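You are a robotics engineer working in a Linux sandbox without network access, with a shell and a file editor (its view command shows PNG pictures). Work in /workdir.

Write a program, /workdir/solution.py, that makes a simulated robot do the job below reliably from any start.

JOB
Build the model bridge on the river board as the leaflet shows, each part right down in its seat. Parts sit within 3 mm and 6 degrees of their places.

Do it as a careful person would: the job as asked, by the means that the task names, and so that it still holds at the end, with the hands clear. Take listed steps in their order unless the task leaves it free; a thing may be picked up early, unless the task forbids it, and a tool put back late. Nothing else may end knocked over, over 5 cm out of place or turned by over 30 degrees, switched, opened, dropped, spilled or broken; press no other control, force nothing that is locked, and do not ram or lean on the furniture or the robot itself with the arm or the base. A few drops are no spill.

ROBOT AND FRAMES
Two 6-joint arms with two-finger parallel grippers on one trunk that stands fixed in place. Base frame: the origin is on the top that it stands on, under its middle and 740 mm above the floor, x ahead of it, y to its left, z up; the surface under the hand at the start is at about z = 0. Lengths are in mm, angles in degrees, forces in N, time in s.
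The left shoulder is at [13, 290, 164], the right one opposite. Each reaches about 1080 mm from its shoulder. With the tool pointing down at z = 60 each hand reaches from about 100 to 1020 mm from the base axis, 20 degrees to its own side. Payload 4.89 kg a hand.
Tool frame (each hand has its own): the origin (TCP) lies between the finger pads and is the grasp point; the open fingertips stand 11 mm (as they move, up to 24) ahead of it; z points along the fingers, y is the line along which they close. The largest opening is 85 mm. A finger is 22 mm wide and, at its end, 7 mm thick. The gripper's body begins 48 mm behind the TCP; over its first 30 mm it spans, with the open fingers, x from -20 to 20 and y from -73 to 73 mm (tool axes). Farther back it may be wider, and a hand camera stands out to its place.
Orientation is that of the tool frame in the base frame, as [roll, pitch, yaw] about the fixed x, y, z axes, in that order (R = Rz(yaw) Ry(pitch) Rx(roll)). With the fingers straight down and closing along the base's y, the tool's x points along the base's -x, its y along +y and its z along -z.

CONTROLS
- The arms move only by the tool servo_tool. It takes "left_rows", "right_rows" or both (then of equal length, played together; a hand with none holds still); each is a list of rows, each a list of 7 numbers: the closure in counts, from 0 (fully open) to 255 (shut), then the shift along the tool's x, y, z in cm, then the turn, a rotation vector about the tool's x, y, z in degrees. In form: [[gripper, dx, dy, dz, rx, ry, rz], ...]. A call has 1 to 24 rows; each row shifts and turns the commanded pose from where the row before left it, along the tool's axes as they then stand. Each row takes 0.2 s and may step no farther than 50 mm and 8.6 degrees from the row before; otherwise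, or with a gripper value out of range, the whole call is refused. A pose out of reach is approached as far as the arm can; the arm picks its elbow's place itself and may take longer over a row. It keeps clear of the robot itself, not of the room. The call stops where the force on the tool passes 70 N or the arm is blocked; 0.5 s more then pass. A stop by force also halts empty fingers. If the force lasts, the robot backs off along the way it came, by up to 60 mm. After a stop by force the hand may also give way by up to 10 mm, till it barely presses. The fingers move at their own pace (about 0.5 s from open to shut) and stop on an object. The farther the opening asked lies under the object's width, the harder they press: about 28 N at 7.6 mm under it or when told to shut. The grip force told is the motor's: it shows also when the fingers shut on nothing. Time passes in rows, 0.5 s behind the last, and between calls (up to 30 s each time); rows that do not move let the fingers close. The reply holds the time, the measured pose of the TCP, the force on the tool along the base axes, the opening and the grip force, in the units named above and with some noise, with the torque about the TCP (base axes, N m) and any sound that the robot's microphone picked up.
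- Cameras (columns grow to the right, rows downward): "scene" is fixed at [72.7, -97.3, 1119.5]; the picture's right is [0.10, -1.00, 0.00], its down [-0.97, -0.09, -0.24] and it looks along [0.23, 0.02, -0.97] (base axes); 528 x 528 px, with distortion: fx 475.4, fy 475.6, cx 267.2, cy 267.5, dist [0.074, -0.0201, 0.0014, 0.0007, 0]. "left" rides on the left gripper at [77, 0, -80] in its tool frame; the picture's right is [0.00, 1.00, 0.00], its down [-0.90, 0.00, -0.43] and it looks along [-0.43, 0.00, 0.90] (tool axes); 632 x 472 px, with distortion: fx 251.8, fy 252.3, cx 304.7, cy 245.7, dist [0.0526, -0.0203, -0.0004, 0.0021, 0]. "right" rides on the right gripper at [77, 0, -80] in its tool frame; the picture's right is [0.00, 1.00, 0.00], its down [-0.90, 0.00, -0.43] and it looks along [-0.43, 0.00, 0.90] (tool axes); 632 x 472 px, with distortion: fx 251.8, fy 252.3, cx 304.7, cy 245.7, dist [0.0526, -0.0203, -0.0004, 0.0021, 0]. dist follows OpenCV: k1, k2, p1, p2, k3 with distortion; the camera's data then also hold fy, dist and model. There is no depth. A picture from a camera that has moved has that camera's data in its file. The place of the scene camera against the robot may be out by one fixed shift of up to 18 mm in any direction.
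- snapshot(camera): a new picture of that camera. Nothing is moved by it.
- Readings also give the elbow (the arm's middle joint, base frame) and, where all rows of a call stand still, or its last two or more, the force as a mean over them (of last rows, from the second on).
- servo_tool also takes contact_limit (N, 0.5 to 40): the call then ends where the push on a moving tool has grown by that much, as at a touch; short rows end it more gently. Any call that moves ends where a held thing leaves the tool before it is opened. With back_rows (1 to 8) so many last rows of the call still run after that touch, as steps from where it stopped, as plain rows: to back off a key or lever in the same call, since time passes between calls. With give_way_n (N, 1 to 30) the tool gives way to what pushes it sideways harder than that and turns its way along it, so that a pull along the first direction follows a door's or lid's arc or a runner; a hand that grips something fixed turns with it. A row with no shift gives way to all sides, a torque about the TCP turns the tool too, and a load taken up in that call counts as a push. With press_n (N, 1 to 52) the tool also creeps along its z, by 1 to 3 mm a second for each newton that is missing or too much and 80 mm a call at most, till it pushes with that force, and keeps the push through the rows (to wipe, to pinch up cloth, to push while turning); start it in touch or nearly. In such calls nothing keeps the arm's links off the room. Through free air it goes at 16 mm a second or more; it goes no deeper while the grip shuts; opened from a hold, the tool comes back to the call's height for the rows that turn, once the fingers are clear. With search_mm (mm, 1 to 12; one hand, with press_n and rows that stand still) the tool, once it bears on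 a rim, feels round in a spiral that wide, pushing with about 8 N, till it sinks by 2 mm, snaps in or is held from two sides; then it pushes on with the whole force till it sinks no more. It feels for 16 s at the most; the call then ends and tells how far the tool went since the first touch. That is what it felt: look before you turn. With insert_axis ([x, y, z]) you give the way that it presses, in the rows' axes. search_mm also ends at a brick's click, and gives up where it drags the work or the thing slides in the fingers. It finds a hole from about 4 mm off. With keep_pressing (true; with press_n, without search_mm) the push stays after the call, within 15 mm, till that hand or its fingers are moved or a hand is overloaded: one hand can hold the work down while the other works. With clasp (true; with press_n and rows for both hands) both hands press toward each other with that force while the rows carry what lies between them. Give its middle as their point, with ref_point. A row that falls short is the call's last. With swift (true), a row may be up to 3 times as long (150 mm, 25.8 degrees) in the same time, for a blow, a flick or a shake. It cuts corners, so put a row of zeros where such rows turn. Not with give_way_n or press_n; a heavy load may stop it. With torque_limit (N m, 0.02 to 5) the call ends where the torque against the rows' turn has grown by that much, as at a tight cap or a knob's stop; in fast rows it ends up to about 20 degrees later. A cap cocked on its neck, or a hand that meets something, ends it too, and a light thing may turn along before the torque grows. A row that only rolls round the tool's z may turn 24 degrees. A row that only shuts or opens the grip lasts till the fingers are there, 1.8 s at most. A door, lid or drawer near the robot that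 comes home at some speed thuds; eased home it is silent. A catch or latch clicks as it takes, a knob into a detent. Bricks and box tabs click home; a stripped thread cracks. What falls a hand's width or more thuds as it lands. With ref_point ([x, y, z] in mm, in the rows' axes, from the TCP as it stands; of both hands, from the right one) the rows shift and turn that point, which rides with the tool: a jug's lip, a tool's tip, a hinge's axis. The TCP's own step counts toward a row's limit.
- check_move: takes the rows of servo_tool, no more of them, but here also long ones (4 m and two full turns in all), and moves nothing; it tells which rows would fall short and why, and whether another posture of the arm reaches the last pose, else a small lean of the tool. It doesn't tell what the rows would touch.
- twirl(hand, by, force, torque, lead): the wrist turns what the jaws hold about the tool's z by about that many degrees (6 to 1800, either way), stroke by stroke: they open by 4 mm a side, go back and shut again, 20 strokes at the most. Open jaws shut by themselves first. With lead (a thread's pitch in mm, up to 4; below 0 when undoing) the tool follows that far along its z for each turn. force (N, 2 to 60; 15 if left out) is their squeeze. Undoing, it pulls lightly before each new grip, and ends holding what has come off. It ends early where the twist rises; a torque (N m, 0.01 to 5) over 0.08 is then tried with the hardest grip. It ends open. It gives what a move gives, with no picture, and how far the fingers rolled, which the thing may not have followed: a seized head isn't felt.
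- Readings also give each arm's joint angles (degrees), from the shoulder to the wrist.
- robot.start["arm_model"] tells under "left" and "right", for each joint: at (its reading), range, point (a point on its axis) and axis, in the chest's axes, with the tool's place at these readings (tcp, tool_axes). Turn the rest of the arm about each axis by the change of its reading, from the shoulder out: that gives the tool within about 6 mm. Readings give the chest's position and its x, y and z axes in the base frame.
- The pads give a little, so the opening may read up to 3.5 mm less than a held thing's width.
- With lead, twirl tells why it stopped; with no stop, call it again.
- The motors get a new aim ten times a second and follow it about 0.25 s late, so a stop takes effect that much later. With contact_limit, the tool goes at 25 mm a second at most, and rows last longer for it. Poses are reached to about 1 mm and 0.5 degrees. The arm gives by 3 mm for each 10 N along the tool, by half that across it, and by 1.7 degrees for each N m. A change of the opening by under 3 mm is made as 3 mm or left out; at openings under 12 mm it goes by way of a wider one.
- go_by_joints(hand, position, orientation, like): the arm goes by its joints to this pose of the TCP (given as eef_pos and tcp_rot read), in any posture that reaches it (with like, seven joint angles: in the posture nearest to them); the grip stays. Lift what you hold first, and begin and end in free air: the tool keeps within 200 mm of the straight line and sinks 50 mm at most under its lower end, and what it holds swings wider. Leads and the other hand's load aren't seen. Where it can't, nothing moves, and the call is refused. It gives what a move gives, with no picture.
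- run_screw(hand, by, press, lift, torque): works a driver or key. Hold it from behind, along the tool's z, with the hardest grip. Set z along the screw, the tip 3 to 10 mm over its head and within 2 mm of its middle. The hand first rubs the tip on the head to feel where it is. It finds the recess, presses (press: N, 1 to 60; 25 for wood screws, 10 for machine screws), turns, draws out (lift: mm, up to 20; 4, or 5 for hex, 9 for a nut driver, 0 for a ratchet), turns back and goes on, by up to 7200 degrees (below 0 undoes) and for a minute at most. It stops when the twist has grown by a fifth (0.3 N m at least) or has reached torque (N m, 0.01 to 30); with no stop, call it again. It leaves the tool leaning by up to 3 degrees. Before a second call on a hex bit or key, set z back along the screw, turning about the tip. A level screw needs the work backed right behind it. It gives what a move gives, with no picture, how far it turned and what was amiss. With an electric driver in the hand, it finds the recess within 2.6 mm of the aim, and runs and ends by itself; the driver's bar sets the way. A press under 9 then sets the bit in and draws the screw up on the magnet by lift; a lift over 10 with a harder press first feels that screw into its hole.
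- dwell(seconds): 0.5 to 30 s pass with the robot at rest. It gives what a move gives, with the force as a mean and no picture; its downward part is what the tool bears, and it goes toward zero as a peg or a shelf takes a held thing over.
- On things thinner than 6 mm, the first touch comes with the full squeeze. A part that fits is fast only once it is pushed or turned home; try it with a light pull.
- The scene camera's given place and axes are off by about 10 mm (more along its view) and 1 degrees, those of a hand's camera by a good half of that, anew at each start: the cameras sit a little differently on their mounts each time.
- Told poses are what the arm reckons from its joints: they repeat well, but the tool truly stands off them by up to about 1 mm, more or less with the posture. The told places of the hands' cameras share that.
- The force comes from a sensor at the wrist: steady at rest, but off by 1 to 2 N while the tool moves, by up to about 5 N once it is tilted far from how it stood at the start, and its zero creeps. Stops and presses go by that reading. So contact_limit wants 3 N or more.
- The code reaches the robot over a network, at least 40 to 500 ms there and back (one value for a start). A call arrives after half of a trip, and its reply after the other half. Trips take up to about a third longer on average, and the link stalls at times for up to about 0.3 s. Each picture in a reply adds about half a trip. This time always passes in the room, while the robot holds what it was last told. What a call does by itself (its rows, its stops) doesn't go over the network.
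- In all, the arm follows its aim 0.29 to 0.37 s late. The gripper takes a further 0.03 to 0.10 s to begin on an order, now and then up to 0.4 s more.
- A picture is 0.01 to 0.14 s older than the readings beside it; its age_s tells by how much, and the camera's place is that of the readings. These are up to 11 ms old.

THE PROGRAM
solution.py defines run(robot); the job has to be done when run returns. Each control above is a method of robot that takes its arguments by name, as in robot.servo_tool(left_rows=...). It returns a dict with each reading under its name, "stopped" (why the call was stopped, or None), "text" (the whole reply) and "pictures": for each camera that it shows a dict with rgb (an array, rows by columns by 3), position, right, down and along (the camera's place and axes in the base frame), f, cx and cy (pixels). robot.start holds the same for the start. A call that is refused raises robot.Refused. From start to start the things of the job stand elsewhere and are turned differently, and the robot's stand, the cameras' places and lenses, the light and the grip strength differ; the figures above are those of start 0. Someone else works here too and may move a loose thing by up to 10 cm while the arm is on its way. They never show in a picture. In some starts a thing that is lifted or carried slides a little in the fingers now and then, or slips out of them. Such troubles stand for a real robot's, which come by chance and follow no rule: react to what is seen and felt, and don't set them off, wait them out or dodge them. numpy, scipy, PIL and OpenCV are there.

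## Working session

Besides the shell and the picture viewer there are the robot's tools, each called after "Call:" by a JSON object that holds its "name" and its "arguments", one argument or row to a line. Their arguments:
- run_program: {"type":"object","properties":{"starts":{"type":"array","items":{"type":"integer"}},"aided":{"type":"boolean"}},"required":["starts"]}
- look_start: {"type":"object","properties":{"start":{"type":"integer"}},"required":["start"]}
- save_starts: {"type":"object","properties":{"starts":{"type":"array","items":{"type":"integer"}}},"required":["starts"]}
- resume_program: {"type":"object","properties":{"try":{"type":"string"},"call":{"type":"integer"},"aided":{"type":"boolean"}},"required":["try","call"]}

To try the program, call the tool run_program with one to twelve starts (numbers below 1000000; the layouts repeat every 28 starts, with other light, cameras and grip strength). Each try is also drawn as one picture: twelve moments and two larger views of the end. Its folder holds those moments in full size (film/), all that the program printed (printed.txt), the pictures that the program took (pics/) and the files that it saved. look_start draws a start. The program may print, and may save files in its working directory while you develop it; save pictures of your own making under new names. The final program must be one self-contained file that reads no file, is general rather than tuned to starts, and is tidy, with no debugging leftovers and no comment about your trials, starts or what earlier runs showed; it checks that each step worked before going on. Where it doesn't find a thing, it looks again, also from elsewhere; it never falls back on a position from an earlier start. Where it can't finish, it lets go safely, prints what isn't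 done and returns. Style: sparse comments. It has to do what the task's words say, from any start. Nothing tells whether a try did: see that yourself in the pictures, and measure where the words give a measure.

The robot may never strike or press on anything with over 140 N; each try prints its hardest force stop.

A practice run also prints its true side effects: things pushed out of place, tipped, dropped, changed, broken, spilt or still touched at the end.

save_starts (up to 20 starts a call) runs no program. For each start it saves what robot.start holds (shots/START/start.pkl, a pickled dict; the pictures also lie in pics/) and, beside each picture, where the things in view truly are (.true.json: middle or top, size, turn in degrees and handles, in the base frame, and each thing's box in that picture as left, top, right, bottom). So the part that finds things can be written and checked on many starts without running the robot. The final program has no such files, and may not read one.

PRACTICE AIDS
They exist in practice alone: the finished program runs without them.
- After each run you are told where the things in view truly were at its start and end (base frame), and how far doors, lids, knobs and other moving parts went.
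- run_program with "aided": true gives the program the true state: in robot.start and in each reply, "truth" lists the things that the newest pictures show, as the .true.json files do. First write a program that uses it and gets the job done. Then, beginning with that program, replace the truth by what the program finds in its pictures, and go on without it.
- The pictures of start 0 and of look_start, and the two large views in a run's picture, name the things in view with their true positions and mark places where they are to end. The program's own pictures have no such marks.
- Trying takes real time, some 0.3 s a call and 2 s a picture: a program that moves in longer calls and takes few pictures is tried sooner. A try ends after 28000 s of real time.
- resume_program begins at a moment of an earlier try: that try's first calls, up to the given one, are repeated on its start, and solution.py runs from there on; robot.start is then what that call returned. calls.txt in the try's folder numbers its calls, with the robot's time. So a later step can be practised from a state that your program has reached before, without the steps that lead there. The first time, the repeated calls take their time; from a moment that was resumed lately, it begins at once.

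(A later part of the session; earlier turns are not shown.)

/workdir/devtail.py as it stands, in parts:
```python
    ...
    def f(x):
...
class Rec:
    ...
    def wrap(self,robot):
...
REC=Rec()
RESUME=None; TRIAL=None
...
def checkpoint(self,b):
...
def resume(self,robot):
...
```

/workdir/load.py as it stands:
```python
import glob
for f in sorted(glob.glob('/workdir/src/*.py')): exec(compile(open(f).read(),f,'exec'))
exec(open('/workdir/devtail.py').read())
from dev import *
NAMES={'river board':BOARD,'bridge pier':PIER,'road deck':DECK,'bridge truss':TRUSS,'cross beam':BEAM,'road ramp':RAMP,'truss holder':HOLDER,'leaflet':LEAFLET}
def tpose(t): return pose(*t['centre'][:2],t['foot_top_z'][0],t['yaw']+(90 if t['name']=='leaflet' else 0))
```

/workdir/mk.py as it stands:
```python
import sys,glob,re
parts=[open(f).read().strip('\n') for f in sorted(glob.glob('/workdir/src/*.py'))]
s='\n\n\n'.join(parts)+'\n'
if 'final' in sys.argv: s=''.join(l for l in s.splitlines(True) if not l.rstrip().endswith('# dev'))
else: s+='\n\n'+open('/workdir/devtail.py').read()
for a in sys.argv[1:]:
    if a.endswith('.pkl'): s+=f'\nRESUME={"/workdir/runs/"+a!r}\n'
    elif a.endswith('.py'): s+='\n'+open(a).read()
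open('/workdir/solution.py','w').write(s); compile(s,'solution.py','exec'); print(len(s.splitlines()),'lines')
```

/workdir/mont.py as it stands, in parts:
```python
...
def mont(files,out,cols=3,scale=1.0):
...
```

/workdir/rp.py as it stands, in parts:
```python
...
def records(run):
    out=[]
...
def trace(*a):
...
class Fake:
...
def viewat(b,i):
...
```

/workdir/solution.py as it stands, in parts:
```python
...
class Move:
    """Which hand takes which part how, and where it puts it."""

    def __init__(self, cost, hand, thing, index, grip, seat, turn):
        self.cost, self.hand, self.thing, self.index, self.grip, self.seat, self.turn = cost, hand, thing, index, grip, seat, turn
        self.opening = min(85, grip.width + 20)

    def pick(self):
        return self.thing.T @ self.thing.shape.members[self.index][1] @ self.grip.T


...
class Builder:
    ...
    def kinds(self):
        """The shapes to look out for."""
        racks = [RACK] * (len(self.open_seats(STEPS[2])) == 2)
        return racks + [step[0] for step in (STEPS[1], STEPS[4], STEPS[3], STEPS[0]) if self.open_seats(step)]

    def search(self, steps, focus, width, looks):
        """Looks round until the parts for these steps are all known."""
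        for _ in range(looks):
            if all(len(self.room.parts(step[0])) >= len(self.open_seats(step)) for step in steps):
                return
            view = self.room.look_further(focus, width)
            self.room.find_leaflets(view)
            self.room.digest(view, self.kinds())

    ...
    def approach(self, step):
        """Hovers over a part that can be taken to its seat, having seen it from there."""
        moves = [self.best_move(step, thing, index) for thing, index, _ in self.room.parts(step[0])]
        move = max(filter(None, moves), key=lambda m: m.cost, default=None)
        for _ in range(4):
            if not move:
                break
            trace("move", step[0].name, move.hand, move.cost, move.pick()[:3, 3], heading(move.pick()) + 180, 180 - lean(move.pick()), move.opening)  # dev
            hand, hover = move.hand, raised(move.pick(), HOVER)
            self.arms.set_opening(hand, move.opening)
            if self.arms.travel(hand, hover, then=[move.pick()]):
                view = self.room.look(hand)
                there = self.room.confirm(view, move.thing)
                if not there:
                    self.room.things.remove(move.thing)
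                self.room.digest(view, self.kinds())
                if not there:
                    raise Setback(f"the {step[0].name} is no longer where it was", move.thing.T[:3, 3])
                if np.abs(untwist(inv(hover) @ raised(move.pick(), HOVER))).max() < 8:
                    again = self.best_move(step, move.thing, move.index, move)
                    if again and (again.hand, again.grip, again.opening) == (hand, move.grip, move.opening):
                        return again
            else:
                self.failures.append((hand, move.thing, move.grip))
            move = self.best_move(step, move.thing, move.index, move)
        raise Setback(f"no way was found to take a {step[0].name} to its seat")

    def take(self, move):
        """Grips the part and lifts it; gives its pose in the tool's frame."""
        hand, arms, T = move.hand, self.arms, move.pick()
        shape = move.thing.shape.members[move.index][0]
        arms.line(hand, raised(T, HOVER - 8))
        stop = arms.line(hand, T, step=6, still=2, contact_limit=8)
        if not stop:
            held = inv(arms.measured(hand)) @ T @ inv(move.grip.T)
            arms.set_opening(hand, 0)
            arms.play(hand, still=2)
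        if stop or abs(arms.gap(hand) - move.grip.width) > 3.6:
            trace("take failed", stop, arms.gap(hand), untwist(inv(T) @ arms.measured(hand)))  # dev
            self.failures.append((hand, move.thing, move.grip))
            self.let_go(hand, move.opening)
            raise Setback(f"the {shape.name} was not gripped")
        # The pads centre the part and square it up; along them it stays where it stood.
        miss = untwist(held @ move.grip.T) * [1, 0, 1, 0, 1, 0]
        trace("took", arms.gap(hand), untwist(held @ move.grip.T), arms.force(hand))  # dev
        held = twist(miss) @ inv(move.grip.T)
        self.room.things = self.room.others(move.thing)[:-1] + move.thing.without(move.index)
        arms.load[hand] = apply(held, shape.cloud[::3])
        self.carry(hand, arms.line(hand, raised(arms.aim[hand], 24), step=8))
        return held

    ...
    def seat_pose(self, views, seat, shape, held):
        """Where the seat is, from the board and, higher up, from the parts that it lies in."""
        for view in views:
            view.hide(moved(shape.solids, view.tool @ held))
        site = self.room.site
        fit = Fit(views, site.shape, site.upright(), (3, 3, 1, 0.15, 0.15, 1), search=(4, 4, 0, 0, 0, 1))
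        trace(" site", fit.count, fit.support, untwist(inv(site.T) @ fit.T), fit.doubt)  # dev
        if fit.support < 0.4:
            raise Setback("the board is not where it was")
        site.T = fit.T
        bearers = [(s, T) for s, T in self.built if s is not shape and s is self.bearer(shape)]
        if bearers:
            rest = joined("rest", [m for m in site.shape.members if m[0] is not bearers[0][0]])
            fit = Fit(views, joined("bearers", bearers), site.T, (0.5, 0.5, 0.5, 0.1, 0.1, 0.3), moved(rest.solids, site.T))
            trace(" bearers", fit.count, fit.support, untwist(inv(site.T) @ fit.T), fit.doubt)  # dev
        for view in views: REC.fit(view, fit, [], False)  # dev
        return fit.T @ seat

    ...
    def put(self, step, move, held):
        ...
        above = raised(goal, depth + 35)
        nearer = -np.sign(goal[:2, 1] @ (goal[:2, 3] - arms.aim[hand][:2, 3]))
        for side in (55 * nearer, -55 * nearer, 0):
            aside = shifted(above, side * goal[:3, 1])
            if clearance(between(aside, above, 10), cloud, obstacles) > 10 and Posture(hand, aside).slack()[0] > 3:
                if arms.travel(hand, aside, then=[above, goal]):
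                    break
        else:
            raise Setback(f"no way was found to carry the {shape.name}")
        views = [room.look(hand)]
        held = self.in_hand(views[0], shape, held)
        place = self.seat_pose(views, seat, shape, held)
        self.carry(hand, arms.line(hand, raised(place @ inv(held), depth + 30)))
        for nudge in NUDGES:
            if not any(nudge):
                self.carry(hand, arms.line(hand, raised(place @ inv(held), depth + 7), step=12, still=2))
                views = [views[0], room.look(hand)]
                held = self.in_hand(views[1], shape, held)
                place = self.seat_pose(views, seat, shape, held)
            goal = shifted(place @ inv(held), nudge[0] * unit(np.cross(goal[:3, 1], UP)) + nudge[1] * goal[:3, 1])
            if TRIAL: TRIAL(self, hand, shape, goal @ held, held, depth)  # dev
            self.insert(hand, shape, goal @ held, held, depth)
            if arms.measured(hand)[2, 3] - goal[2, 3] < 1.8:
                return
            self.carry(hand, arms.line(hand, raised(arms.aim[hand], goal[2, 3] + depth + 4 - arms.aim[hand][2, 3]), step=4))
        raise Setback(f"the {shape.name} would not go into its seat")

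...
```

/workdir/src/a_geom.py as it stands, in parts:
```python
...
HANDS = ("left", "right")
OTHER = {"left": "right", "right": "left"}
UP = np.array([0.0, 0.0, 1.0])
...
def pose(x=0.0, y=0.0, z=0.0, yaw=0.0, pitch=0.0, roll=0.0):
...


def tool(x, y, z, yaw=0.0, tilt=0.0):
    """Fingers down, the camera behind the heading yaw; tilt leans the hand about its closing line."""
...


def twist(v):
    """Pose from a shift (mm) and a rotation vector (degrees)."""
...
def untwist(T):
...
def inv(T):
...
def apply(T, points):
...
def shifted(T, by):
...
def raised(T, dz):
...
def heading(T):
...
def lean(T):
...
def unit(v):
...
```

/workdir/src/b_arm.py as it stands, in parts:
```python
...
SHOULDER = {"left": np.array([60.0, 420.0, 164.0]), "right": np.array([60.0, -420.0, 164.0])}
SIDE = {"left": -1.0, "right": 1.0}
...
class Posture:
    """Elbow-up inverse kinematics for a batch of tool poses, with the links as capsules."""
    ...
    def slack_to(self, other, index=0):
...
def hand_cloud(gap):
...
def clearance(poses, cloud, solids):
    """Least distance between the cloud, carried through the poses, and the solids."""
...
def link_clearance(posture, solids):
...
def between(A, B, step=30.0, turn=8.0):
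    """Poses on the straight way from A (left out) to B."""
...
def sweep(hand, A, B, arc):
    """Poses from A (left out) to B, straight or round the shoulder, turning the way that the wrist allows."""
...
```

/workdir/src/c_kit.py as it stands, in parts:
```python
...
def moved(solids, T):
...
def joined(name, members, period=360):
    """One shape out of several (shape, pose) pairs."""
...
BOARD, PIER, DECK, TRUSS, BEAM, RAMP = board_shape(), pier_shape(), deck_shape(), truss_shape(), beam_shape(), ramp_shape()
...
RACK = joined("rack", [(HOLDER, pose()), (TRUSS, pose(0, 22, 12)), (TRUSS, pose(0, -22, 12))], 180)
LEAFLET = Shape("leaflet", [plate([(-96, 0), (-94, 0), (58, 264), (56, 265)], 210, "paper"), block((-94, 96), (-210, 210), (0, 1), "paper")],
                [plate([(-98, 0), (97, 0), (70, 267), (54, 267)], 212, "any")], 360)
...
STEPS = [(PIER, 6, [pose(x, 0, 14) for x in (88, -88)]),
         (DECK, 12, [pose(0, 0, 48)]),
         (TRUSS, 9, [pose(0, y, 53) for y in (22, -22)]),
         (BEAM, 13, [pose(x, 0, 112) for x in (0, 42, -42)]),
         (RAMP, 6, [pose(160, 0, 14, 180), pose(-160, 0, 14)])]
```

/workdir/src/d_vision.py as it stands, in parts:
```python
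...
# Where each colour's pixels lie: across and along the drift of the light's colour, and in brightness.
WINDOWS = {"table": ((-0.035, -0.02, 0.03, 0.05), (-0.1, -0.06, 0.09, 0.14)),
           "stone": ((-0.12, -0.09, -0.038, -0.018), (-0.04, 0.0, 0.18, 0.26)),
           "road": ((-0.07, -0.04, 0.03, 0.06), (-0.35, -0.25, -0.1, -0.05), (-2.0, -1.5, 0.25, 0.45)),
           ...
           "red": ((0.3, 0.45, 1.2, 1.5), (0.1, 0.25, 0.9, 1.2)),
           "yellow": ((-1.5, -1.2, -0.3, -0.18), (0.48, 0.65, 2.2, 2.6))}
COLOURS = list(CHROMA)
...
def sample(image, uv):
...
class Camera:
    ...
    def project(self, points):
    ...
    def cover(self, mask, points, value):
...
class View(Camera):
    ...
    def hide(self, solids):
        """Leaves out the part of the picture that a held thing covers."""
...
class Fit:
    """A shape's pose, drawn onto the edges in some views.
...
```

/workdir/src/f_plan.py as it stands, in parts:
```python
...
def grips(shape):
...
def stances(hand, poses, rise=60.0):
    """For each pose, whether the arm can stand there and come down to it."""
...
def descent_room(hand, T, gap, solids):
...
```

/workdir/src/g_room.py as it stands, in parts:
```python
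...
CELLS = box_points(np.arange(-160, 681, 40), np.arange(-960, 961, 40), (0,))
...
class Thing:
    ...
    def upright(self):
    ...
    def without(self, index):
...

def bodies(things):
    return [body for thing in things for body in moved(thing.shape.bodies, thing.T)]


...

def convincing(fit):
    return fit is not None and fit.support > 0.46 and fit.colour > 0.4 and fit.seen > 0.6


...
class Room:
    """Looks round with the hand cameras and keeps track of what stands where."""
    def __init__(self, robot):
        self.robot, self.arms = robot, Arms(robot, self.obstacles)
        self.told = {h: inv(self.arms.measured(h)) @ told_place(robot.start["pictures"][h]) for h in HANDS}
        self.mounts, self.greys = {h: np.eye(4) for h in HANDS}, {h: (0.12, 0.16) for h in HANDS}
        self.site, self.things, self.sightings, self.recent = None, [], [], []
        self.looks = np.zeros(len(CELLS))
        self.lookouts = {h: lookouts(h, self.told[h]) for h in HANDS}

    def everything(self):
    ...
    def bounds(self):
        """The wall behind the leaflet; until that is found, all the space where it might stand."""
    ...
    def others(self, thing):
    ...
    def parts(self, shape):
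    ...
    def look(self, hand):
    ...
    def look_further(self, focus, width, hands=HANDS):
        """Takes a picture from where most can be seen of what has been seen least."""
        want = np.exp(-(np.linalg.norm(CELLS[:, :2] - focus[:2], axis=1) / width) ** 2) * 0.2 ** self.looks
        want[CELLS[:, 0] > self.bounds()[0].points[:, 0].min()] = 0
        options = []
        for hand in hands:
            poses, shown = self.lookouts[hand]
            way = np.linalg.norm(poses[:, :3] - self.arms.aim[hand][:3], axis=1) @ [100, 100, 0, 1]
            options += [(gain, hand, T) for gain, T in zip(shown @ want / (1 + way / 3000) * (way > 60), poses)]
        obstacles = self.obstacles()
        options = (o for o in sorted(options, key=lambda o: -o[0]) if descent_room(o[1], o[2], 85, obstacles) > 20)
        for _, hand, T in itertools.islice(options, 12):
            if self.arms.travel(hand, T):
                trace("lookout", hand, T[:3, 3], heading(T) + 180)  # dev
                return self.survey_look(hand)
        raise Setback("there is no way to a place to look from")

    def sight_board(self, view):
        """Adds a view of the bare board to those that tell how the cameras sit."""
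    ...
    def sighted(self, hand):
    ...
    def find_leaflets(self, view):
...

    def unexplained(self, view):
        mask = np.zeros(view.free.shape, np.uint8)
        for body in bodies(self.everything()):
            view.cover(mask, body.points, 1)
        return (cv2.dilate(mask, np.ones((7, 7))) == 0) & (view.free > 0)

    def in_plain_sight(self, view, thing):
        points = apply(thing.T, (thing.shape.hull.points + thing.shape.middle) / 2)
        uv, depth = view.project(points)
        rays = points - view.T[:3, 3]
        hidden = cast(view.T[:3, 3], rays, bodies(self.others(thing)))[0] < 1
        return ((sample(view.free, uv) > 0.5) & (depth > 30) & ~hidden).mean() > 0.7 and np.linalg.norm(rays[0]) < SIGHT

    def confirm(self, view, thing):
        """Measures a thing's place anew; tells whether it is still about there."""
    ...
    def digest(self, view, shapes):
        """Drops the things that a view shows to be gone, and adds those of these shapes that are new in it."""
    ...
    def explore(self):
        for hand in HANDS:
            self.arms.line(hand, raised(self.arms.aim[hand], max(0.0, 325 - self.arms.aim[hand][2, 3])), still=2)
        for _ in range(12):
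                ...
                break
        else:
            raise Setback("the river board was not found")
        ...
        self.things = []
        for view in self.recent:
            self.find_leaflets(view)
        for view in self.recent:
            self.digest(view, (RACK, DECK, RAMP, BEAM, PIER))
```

```bash
cd /workdir && cat > src/e_motion.py <<'E'
# ---------------------------------------------------------------- moving

class Setback(Exception):
    """A step did not work out. place: where to look for what has gone missing."""

    def __init__(self, text, place=None):
        super().__init__(text)
        self.place = place


class Load:
    """A part in a hand: its shape, its pose in the tool's frame and its width between the pads."""

    def __init__(self, shape, T, width):
        self.shape, self.T, self.width = shape, T, width


def rest_poses(hand):
    poses = []
    for angle, span, z in itertools.product((10, -15, 35, -40, 60, 90, 120), (400, 300), (380, 500)):
        a = -SIDE[hand] * angle
        poses.append(tool(*(SHOULDER[hand] + apply(pose(yaw=a), [span, 0, 0]))[:2], z, a))
    return [T for T, slack in zip(poses, Posture(hand, poses).slack()) if slack > 10]


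class Arms:
    """Plays paths on the arms and keeps track of the commanded poses."""

    def __init__(self, robot, room):
        self.robot, self.reading, self.room = robot, robot.start, room
        self.aim = {h: self.measured(h) for h in HANDS}
        self.doubt = dict.fromkeys(HANDS, 0.3)
        self.opening, self.load = dict.fromkeys(HANDS, 85), dict.fromkeys(HANDS)
        self.rests = {h: rest_poses(h) for h in HANDS}
        self.rest_postures = {h: Posture(h, self.rests[h]) for h in HANDS}

    def measured(self, hand):
        return pose(*self.reading[hand + "_eef_pos"], *self.reading[hand + "_tcp_rot"][::-1])

    def gap(self, hand):
        return self.reading[hand + "_finger_gap"]

    def force(self, hand):
        return np.array(self.reading.get(hand + "_mean force") or self.reading[hand + "_wrist_force"], float)

    def cloud(self, hand):
        load = self.load[hand]
        if load:
            return np.r_[hand_cloud(load.width)[::4], apply(load.T, load.shape.cloud[::3]), apply(load.T, load.shape.hull.points)]
        return hand_cloud(self.opening[hand])[::4]

    def rows(self, hand, poses):
        steps = [untwist(inv(a) @ b) * [0.1, 0.1, 0.1, 1, 1, 1] for a, b in zip([self.aim[hand]] + poses, poses)]
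        return [[255 - 3 * self.opening[hand], *map(float, step)] for step in steps]

    def play(self, hand, poses=(), still=0, **options):
        """Runs through the poses; tells whether a touch ended the move."""
        path = [T for a, b in itertools.pairwise([self.aim[hand], *poses]) for T in between(a, b, 49, 8.5)]
        poses = path + [path[-1] if path else self.aim[hand]] * still
        for i in range(0, len(poses), 24):
            chunk, start, load = poses[i:i + 24], self.aim[hand], self.load[hand]
            self.reading = self.robot.servo_tool(**{hand + "_rows": self.rows(hand, chunk)}, **options)
            stop, end, reached = self.reading["stopped"] or "", chunk[-1], self.measured(hand)
            touched = "as much as was asked" in stop
            if touched:
                way = unit(end[:3, 3] - start[:3, 3])
                self.aim[hand] = shifted(end, way * (way @ (reached - end)[:3, 3]))
            elif "press_n" in options:
                self.aim[hand], self.doubt[hand] = raised(reached, -0.36 * self.force(hand)[2]), 4.0
            elif stop or np.abs(untwist(inv(end) @ reached)).max() > 8:
                self.aim[hand], self.doubt[hand], stop = reached, 4.0, stop or "it fell short"
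            else:
                self.aim[hand] = end
            if load and ("left the tool" in stop or self.gap(hand) < load.width - 4):
                self.load[hand] = None
                raise Setback(f"the {load.shape.name} slipped out of the {hand} hand", reached[:3, 3])
            if touched:
                return True
            if stop:
                raise Setback(f"the {hand} hand was stopped: {stop}")
        if path and still and not options:
            # Resting poses scatter about the commanded one, so their running mean tells where that lies.
            gain = self.doubt[hand] / (self.doubt[hand] + 1)
            self.aim[hand] = self.aim[hand] @ twist(gain * untwist(inv(self.aim[hand]) @ self.measured(hand)))
            self.doubt[hand] = gain + 0.05
        return False

    def line(self, hand, goal, step=30.0, still=0, **options):
        return self.play(hand, between(self.aim[hand], goal, step), still, **options)

    def press(self, hand, force, poses=(), still=4):
        self.play(hand, poses, still, press_n=force, insert_axis=[float(v) for v in -self.aim[hand][2, :3]])

    def set_fingers(self, hand, opening):
        self.opening[hand] = opening
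        if opening:
            self.load[hand] = None
        self.play(hand, still=2)

    def reachable(self, hand, poses):
        spaced = [poses[i] for i in np.unique(np.linspace(0, len(poses) - 1, 25).round().astype(int)[1:])]
        try:
            return "fall short" not in self.robot.check_move(**{hand + "_rows": self.rows(hand, spaced)})["text"]
        except self.robot.Refused:
            return False

    def routes(self, hand, start, goal):
        """Ways that rise, cross over and come down again, clear of the room and of the arm itself. Loads stay low."""
        solids, cloud, here = self.room.obstacles(), self.cloud(hand), Posture(hand, start)
        low = [apply(T, cloud)[:, 2].min() for T in (start, goal)]
        slack, link_room = min(0.0, here.slack()[0] - 1), min(15.0, link_clearance(here, solids) - 5)
        margin = min(12.0, clearance(raised(start, max(0.0, 120 - low[0])), cloud, solids) - 5, clearance(goal, cloud, solids) - 1)
        levels = [24, 42, 66, 98] * bool(self.load[hand]) + [120, 160, 220, 300]
        for level, detour, arc in itertools.product(levels, (None, 400, 520, 330), (False, True)):
            if detour and level < 120:
                continue
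            A, B = (raised(T, max(0.0, level - z)) for T, z in zip((start, goal), low))
            stops = [A, B]
            if detour:
                half = sweep(hand, A, B, True)
                middle = half[(len(half) - 1) // 2].copy()
                middle[:2, 3] = SHOULDER[hand][:2] + detour * unit(middle[:2, 3] - SHOULDER[hand][:2])
                stops.insert(1, middle)
            across = [T for a, b in itertools.pairwise(stops) for T in sweep(hand, a, b, arc)]
            path = (between(start, A, 30) + [A] if A[2, 3] > start[2, 3] + 1 else []) + across
            path += [B] + between(B, goal, 35) if B[2, 3] > goal[2, 3] else []
            posture = Posture(hand, path)
            if posture.slack().min() < slack or np.abs(np.diff(posture.roll)).max(initial=0) > 90:
                continue
            dense = [T for a, b in itertools.pairwise([A] + across) for T in between(a, b, 16, 6)]
            if clearance(dense, cloud, solids + [self.room.clutter] * (level < 120)) > margin:
                if link_clearance(posture, solids) > link_room:
                    yield path

    def make_way(self, hand, posture):
        """Takes this arm to a resting pose that is clear of the other arm's coming postures."""
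        rests = [T for i, T in enumerate(self.rests[hand]) if posture.slack_to(self.rest_postures[hand], i) > 0]
        return any(self.travel(hand, T, polite=True) for T in rests[:6])

    def travel(self, hand, goal, then=(), polite=False):
        """Goes to the goal through free air; the poses in then, which are to follow, have to be open as well."""
        other, then = OTHER[hand], list(then)
        for path in itertools.islice(self.routes(hand, self.aim[hand], goal), 12):
            posture = Posture(hand, path + then)
            if posture.slack_to(Posture(other, self.aim[other])) > 0 or not polite and self.make_way(other, posture):
                if self.reachable(hand, path + then):
                    self.play(hand, path, still=2)
                    return True
        return False
E
python - <<'E'
p='/workdir/src/d_vision.py'; s=open(p).read()
s=s.replace('"yellow": ((-1.5, -1.2, -0.3, -0.18), (0.48, 0.65, 2.2, 2.6))','"yellow": ((-1.5, -1.2, -0.28, -0.19), (0.38, 0.5, 2.2, 2.6))')
s=s.replace('''WINDOWS = {"table": ((-0.035, -0.02, 0.03, 0.05), (-0.1, -0.06, 0.09, 0.14)),
           "stone"''','''WINDOWS = {"stone"''')
open(p,'w').write(s)

p='/workdir/src/g_room.py'; s=open(p).read()
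s=s.replace("Arms(robot, self.obstacles)","Arms(robot, self)")
s=s.replace('''        self.looks = np.zeros(len(CELLS))
''','''        self.looks, self.clutter = np.zeros(len(CELLS)), Clutter()
''')
s=s.replace('''def bodies(things):''','''class Clutter:
    """Coloured things that are no part of the kit, carved out of space by the views in which bare table shows."""
    STEP = np.array([12.0, 12.0, 24.0])
    points = np.array([[-160.0, -960.0, 4.0], [700.0, 960.0, 148.0]])

    def __init__(self):
        self.voxels = np.stack(np.meshgrid(*map(np.arange, self.points[0], self.points[1] + 1, self.STEP), indexing="ij"), -1)
        self.suspect, self.empty = np.zeros((2, *self.voxels.shape[:3]), bool)
        self.empty[..., -2:] = True
        self.gaps = np.full(self.empty.shape, 99.0)

    def carve(self, view, unexplained, screened):
        foreign = ((np.linalg.norm(view.chroma, axis=2) > 0.17) & (view.light > -1.2) & unexplained).astype(np.uint8)
        foreign = cv2.dilate(cv2.morphologyEx(foreign, cv2.MORPH_OPEN, np.ones((5, 5))), np.ones((9, 9)))
        uv, depth = view.project(self.voxels)
        seen = (depth > 50) & (depth < 600) & (sample(view.free * ~screened, uv) > 0.99)
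        hit = sample(foreign, uv) > 0
        self.suspect |= seen & hit
        self.empty |= seen & ~hit
        filled = self.suspect & ~self.empty
        filled &= ndimage.binary_dilation(ndimage.binary_opening(filled[..., 0], np.ones((2, 2))), iterations=5)[..., None]
        self.gaps = ndimage.distance_transform_edt(~filled, self.STEP) - 8 if filled.any() else self.gaps * 0 + 99

    def distance(self, points):
        return ndimage.map_coordinates(self.gaps, ((points - self.points[0]) / self.STEP).T, order=1, mode="nearest")


def bodies(things):''')
s=s.replace('''    return fit is not None and fit.support > 0.46 and fit.colour > 0.4 and fit.seen > 0.6
''','''    """Edges and colours have to agree; glare may wash the colours out, and then the edges must be the clearer."""
    return fit is not None and fit.seen > 0.6 and (fit.support > 0.46 and fit.colour > 0.4
                                                  or fit.support > 0.64 and fit.colour > 0.1 and fit.count > 80)
''')
s=s.replace('''            options += [(gain, hand, T) for gain, T in zip(shown @ want / (1 + way / 3000) * (way > 60), poses)]''','''            options += [(cells @ want / (1 + d / 1500), hand, T, cells) for d, T, cells in zip(way, poses, shown)]''')
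s=s.replace('''        for _, hand, T in itertools.islice(options, 12):
            if self.arms.travel(hand, T):
''','''        for _, hand, T, cells in itertools.islice(options, 12):
            if self.arms.travel(hand, T):
                self.looks += 0.5 * cells
''')
s=s.replace("* 0.2 ** self.looks","* 0.3 ** self.looks")
a=s.index("    def unexplained(self, view):"); b=s.index("    def in_plain_sight")
s=s[:a]+'''    def unexplained(self, view):
        return ~outline(view, self.everything()) & (view.free > 0)

    def carve(self, view):
        self.clutter.carve(view, self.unexplained(view), outline(view, [t for t in self.things if t.shape is LEAFLET]))

'''+s[b:]
s=s.replace('''def convincing(fit):''','''def outline(view, things):
    mask = np.zeros(view.free.shape, np.uint8)
    for body in bodies(things):
        view.cover(mask, body.points, 1)
    return cv2.dilate(mask, np.ones((7, 7))) > 0


def convincing(fit):''')
s+='''        for view in self.recent:
            self.carve(view)
'''
open(p,'w').write(s)
E
cat > src/h_job.py <<'E'
# ---------------------------------------------------------------- building

HOVER = 60.0
# Sideways offsets (along the pads, across them) for further tries at a seat; at (0, 0) the hand looks again first.
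NUDGES = [(0, 0), (0, 0), (1.5, 0), (-1.5, 0), (0, 0), (0, 1.3), (0, -1.3), (0, 0), (2.8, 0), (-2.8, 0)]
# Parts without a lead-in go in corner first, pitched and rolled by so much.
LEANS = {TRUSS: (0, 10), RAMP: (1.5, 4)}
BEARERS = {DECK: PIER, TRUSS: DECK, BEAM: TRUSS}


class Move:
    """Which hand takes which part how, and where it puts it."""

    def __init__(self, cost, hand, thing, index, grip, seat, turn):
        self.cost, self.hand, self.thing, self.index, self.grip, self.seat, self.turn = cost, hand, thing, index, grip, seat, turn
        self.opening = min(85, grip.width + 20)

    def pick(self):
        return self.thing.T @ self.thing.shape.members[self.index][1] @ self.grip.T


def tightness(room, ample):
    return np.where(room > 1.5, 4 * np.maximum(1 - room / ample, 0) ** 2, np.inf)


class Builder:
    def __init__(self, robot):
        self.room = Room(robot)
        self.arms, self.built, self.failures = self.room.arms, [], []

    def open_seats(self, step):
        return [seat for seat in step[2] if not any(seat is T for _, T in self.built)]

    def kinds(self):
        """The shapes to look out for."""
        racks = [RACK] * (len(self.open_seats(STEPS[2])) == 2)
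        return racks + [step[0] for step in (STEPS[1], STEPS[4], STEPS[3], STEPS[0]) if self.open_seats(step)]

    def search(self, steps, focus, width, looks):
        """Looks round until the parts for these steps are all known."""
        for _ in range(looks):
            if all(len(self.room.parts(step[0])) >= len(self.open_seats(step)) for step in steps):
                return
            view = self.room.look_further(focus, width)
            self.room.find_leaflets(view)
            self.room.digest(view, self.kinds())
            self.room.carve(view)

    def best_move(self, step, thing, index, liked=None):
        shape, site = step[0], self.room.site.T
        place, holds = thing.T @ thing.shape.members[index][1], grips(shape)
        options = []
        for hand in (h for h in HANDS if self.room.sighted(h) >= 3):
            costs = np.array([g.cost for g in holds]) + tightness(stances(hand, [place @ g.T for g in holds]), 20)
            costs += np.linalg.norm(place[:2, 3] - SHOULDER[hand][:2]) / 700
            for seat, turn in itertools.product(self.open_seats(step), range(0, 360, shape.period)):
                target = site @ seat @ pose(yaw=turn)
                total = costs + tightness(stances(hand, [target @ g.T for g in holds]), 20)
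                total += np.linalg.norm(target[:2, 3] - SHOULDER[hand][:2]) / 700 + np.linalg.norm(target[:2, 3] - place[:2, 3]) / 1000
                total += abs(wrap(heading(target) - heading(place))) / 300
                options += [Move(c, hand, thing, index, g, seat, turn) for c, g in zip(total, holds) if c < np.inf]
        for move in options:
            move.cost += sum(1.5 + 4 * (move.grip is grip) for hand, failed, grip in self.failures if (hand, failed) == (move.hand, thing))
            move.cost -= 1.0 * (liked is not None and (move.hand, move.grip) == (liked.hand, liked.grip))
        around = bodies(self.room.others(thing) + thing.without(index)) + self.room.bounds()
        best = None
        for move in sorted(options, key=lambda m: m.cost):
            if best and best.cost <= move.cost:
                break
            rooms = {}
            for gap in (move.opening, move.grip.width + 10):
                rooms[gap] = tightness(descent_room(move.hand, move.pick(), gap, around), 10) + (gap < move.opening)
            move.opening = min(rooms, key=rooms.get)
            move.cost += rooms[move.opening]
            if move.cost < np.inf:
                move.cost += np.clip(4 - 0.4 * clearance(move.pick(), hand_cloud(move.opening), [self.room.clutter]), 0, 6)
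                move.cost += tightness(descent_room(move.hand, site @ move.seat @ pose(yaw=move.turn) @ move.grip.T, move.grip.width + 8, around), 6)
            if move.cost < (best.cost if best else np.inf):
                best = move
        return best

    def approach(self, step):
        """Hovers over a part that can be taken to its seat, having seen it from there."""
        moves = [move for thing, index, _ in self.room.parts(step[0]) if (move := self.best_move(step, thing, index))]
        # A part that is hard to place gets the first choice of a seat.
        move = min(moves, key=lambda m: m.cost if m.cost < 4 else -m.cost, default=None)
        for _ in range(4):
            if not move:
                break
            trace("move", step[0].name, move.hand, move.cost, move.pick()[:3, 3], heading(move.pick()) + 180, 180 - lean(move.pick()), move.opening)  # dev
            hand, hover = move.hand, raised(move.pick(), HOVER)
            self.arms.opening[hand] = move.opening
            if self.arms.travel(hand, hover, then=[move.pick()]):
                view = self.room.look(hand)
                there = self.room.confirm(view, move.thing)
                if not there:
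                    self.room.things.remove(move.thing)
                self.room.digest(view, self.kinds())
                self.room.carve(view)
                if not there:
                    raise Setback(f"the {step[0].name} is no longer where it was", move.thing.T[:3, 3])
                if np.abs(untwist(inv(hover) @ raised(move.pick(), HOVER))).max() < 8:
                    again = self.best_move(step, move.thing, move.index, move)
                    if again and (again.hand, again.grip) == (hand, move.grip):
                        return again
            else:
                self.failures.append((hand, move.thing, move.grip))
            move = self.best_move(step, move.thing, move.index, move)
        raise Setback(f"no way was found to take a {step[0].name} to its seat")

    def take(self, move):
        """Grips the part and lifts it."""
        hand, arms, T = move.hand, self.arms, move.pick()
        shape = move.thing.shape.members[move.index][0]
        arms.opening[hand] = move.opening
        arms.line(hand, raised(T, HOVER - 8))
        touched = arms.line(hand, T, step=6, still=2, contact_limit=8)
        # The pads centre the part and square it up; along them it stays where it stood.
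        miss = untwist(inv(arms.measured(hand)) @ T)
        if not touched:
            arms.set_fingers(hand, 0)
        trace("took", touched, arms.gap(hand), miss, arms.force(hand))  # dev
        if touched or abs(arms.gap(hand) - move.grip.width) > 3.6:
            self.failures.append((hand, move.thing, move.grip))
            self.let_go(hand, move.opening)
            raise Setback(f"the {shape.name} was not gripped")
        arms.load[hand] = Load(shape, twist(miss * [1, 0, 1, 0, 1, 0]) @ inv(move.grip.T), move.grip.width)
        self.room.things = [t for t in self.room.things if t is not move.thing] + move.thing.without(move.index)
        arms.line(hand, raised(arms.aim[hand], 24), step=8)

    def let_go(self, hand, opening):
        self.arms.set_fingers(hand, min(85, opening))
        self.arms.line(hand, raised(self.arms.aim[hand], HOVER), step=15, still=2)

    def look_with_load(self, hand):
        """A picture, and from it the pose of the held part, which may have slid along the pads."""
        view, load = self.room.look(hand), self.arms.load[hand]
        across = np.abs(load.T[1, :3]) > 0.7

        def spread(slide, squeeze, spin, skew):
            return np.r_[np.where(across, squeeze, slide), np.where(across, spin, skew)]

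        around, guess = solids([self.room.site]), view.tool @ load.T
        near = Fit([view], load.shape, guess, spread(0.6, 0.3, 1.0, 0.4), around, held=True)
        wide = Fit([view], load.shape, guess, spread(5, 0.3, 6, 0.5), around, spread(8, 0, 8, 0), held=True)
        trace(" held", near.count, near.support, untwist(inv(guess) @ near.T), wide.support, untwist(inv(guess) @ wide.T))  # dev
        fit = wide if wide.support > near.support + 0.06 else near
        load.T = inv(view.tool) @ fit.T
        view.hide(moved(load.shape.solids, fit.T))
        return view

    def bearing(self, views, shape):
        """The board's frame as the parts stand that are to bear this shape; they have a little play."""
        site = self.room.site
        fit = Fit(views, site.shape, site.upright(), (3, 3, 1, 0.15, 0.15, 1), search=(4, 4, 0, 0, 0, 1))
        trace(" site", fit.count, fit.support, untwist(inv(site.T) @ fit.T))  # dev
        if fit.support < 0.4:
            raise Setback("the board is not where it was")
        site.T = fit.T
        if shape in BEARERS:
            bearers = joined("bearers", [member for member in self.built if member[0] is BEARERS[shape]])
            rest = joined("rest", [member for member in site.shape.members if member[0] is not BEARERS[shape]])
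            fit = Fit(views, bearers, site.T, (0.5, 0.5, 0.5, 0.1, 0.1, 0.3), moved(rest.solids, site.T))
            trace(" bearers", fit.count, fit.support, untwist(inv(site.T) @ fit.T))  # dev
        return fit.T

    def insert(self, hand, place, depth):
        """Lowers the held part into its seat and presses it home; tells whether it is right down."""
        arms, load = self.arms, self.arms.load[hand]
        def show(w): trace(w, untwist(inv(place) @ arms.measured(hand) @ load.T), place[:3, :3].T @ arms.force(hand), bool(arms.reading["stopped"]))  # dev
        pitch, roll = LEANS.get(load.shape, (0, 0))
        way = np.sign([pitch, roll, 0]) * np.where(place[:3, :3].T @ (place - self.room.site.T)[:3, 3] > -2, 1, -1)
        corner = pose(*(way * load.shape.size / 2))

        def at(share, aside, height):
            tipped = pose(pitch=share * way[0] * pitch, roll=-share * way[1] * roll)
            return place @ pose(*(way * aside + height * UP)) @ corner @ tipped @ inv(corner) @ inv(load.T)

        arms.line(hand, at(1, -1.3, depth + 4))
        arms.line(hand, at(1, -1.3, depth - 5 if roll else -1.5), step=1.5 if roll else 2, contact_limit=3.5)
        show(" down")  # dev
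        if roll:
            offset = arms.aim[hand] @ inv(at(1, -1.3, depth - 2))
            arms.press(hand, 3, [offset @ at(1, aside, depth - 2) for aside in (-1.3, -0.3, 0.7, 1.7)], 2)
            show(" slide")  # dev
            offset = arms.aim[hand] @ inv(at(1, 1, depth - 3))
            arms.press(hand, 6, [offset @ at(share, share, depth - 3) for share in (0.75, 0.5, 0.25, 0)], 3)
            show(" right")  # dev
        for _ in range(3):
            arms.press(hand, 9)
            show(" press")  # dev
            if arms.force(hand)[2] > 6:
                break
        return (inv(place) @ arms.measured(hand) @ load.T)[2, 3] < 2.2

    def put(self, step, move):
        shape, depth, _ = step
        hand, arms, room = move.hand, self.arms, self.room
        seat, load = move.seat @ pose(yaw=move.turn), arms.load[hand]
        goal = room.site.T @ seat @ inv(load.T)
        cloud, obstacles = arms.cloud(hand), room.obstacles()
        above = raised(goal, depth + 35)
        nearer = -np.sign(goal[:2, 1] @ (goal[:2, 3] - arms.aim[hand][:2, 3]))
        outward = unit(room.site.T[:3, :2] @ seat[:2, 3])
        # The first look is from one side, where the part doesn't hide its seat.
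        for out, side in itertools.product((0, 20), (55 * nearer, -55 * nearer, 0)):
            aside = shifted(above, side * goal[:3, 1] + out * outward)
            if clearance(between(above, aside, 10), cloud, obstacles) > 1.5 and clearance(aside, cloud, obstacles) > 13:
                if Posture(hand, aside).slack()[0] > 3 and arms.travel(hand, aside, then=[above, goal]):
                    break
        else:
            raise Setback(f"no way was found to carry the {shape.name}")
        views = [self.look_with_load(hand)]
        place = self.bearing(views, shape) @ seat
        arms.line(hand, raised(place @ inv(load.T), depth + 30))
        for along, across in NUDGES:
            arms.line(hand, raised(place @ inv(load.T), depth + 7), step=12, still=2)
            if not along and not across:
                views = [views[0], self.look_with_load(hand)]
                place = self.bearing(views, shape) @ seat
            if self.insert(hand, shifted(place, along * unit(np.cross(goal[:3, 1], UP)) + across * goal[:3, 1]), depth):
                return
            arms.line(hand, raised(arms.aim[hand], 10), step=4)
        raise Setback(f"the {shape.name} would not go into its seat")

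    def seated(self, view, shape, seat):
        site = self.room.site
        place = site.T @ seat
        around = [s for member, T in site.shape.members if T is not seat for s in moved(member.solids, site.T @ T)]
        near = Fit([view], shape, place, (0.7, 0.7, 0.7, 0.7, 0.7, 0.7), around)
        wide = Fit([view], shape, place, (4, 4, 5, 5, 5, 3), around, (3, 3, 10, 0, 0, 0))
        trace("SEATED", shape.name, near.count, near.support, untwist(inv(place) @ near.T), wide.support, untwist(inv(place) @ wide.T), self.arms.reading["t"])  # dev
        return near.support > max(0.45, wide.support - 0.12)

    def add_part(self, step):
        REC.checkpoint(self)  # dev
        shape, site = step[0], self.room.site
        move = self.approach(step)
        self.take(move)
        self.put(step, move)
        self.let_go(move.hand, move.grip.width + 8)
        view = self.room.look(move.hand)
        site.T = Fit([view], site.shape, site.T, (3, 3, 1, 0.15, 0.15, 1), moved(shape.solids, site.T @ move.seat), (3, 3, 0, 0, 0, 1)).T
        self.seated(view, shape, move.seat)
        self.built.append((shape, move.seat))
        site.shape = joined("site", [(BOARD, pose())] + self.built)

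    def recover(self, step, setback):
        self.room.looks[:] = 0
        if setback.place is not None:
            self.search([step], setback.place, 150, 3)

    def build(self):
        if not self.room.site:
            self.room.explore()
            self.search(STEPS, self.room.site.T[:3, 3], 450, 10)
        for step in STEPS:
            setbacks = 0
            while self.open_seats(step):
                try:
                    self.search([step], self.room.site.T[:3, 3], 450, 2)
                    self.add_part(step)
                except Setback as setback:
                    print(setback)
                    trace("SETBACK", setback, self.arms.reading["t"], setback.place)  # dev
                    setbacks += 1
                    if setbacks > 3 or any(self.arms.load.values()):
                        return
                    self.recover(step, setback)
        for hand in HANDS:
            self.arms.line(hand, raised(self.arms.aim[hand], max(0.0, 260 - self.arms.aim[hand][2, 3])))


def run(robot):
    robot = REC.wrap(robot)  # dev
    if RESUME: return REC.resume(robot).build()  # dev
    Builder(robot).build()
E
python mk.py && cat > replay.py <<'E'
exec(open('/workdir/rp.py').read())
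import sys
# offline: rebuild the survey knowledge from a record and draw the clutter map
def survey(run):
    R=records(run); room=Room(Fake(R)); b=type('B',(),{})(); b.room=room; b.arms=room.arms
    ck=min(int(f.split('_')[-1][:-4]) for f in glob.glob(f'/workdir/runs/{run}/ck_*.pkl'))
    for i in range(ck+1):
        if R[i][0]=='snapshot':
            v=viewat(b,i); room.recent.append(v); room.sight_board(v)
    for v in room.recent: room.find_leaflets(v)
    for v in room.recent: room.digest(v,(RACK,DECK,RAMP,BEAM,PIER))
    t=time.time()
    for v in room.recent: room.carve(v)
    print('carve',(time.time()-t)/len(room.recent))
    return room
def cmap(room):
    g=room.clutter.gaps; H=((g<0)*np.arange(1,8)).max(2); im=cv2.applyColorMap((H*45).astype(np.uint8)[::-1,::-1],cv2.COLORMAP_HOT)
    im[(~room.clutter.empty[...,0]&~room.clutter.suspect[...,0]&(H==0))[::-1,::-1]]=(70,40,40)
    im=cv2.resize(im,None,fx=6,fy=6,interpolation=cv2.INTER_NEAREST)
    for s in bodies(room.everything()):
        p=s.points; cv2.polylines(im,[cv2.convexHull(np.c_[(966-p[:,1])/2,(698-p[:,0])/2].astype(np.int32))],True,(0,255,0))
    return im
if __name__=='__main__': mont([cmap(survey(r)) for r in sys.argv[1:]],'v/a.png',2)
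E
python replay.py 010_start0 010_start2 | grep -v "^board"
```

```text
1567 lines
no board
no board
leaflet [615.    5.7] 0.95 0.45 3.49
leaflet [605.1 890.5] 0.85 0.50 0.46
found rack [429.4 -12.6] 67.09 0.63 0.73 1.00
found deck [289.5 424.4] 149.16 0.66 0.69 0.94
found ramp [ 202.7 -285.9] 9.32 0.73 0.84 1.00
found beam [445.7 115.9] 53.11 0.63 0.86 1.00
found pier [453.3 220.2] 36.61 0.92 0.39 0.61
found pier [460.8 316.8] -170.73 0.74 0.59 1.00
found beam [ 488.3 -232. ] 81.30 0.78 0.99 1.00
found ramp [ 364.7 -447.1] 16.04 0.75 0.81 1.00
found beam [ 449.1 -377. ] 66.76 0.75 0.94 1.00
carve 0.012649435746042352
leaflet [559.4  54.2] 0.76 0.57 1.58
found rack [370.2  40.7] 82.93 0.58 0.77 1.00
found deck [388.2 469.1] 159.51 0.64 0.70 0.95
found ramp [ 119.9 -297.1] 140.25 0.73 0.91 0.86
found ramp [ 280.8 -328.2] 91.63 0.64 0.81 1.00
found beam [355.  -93.4] 120.33 0.73 0.92 1.00
found beam [ 394.7 -199.6] 40.43 0.93 0.94 1.00
found pier [408.6 337.1] 141.89 0.66 0.86 1.00
found pier [314.6 321.9] 72.94 0.68 0.87 1.00
found beam [ 460.2 -266.2] 52.36 0.72 0.84 1.00
carve 0.011648337046305338
```

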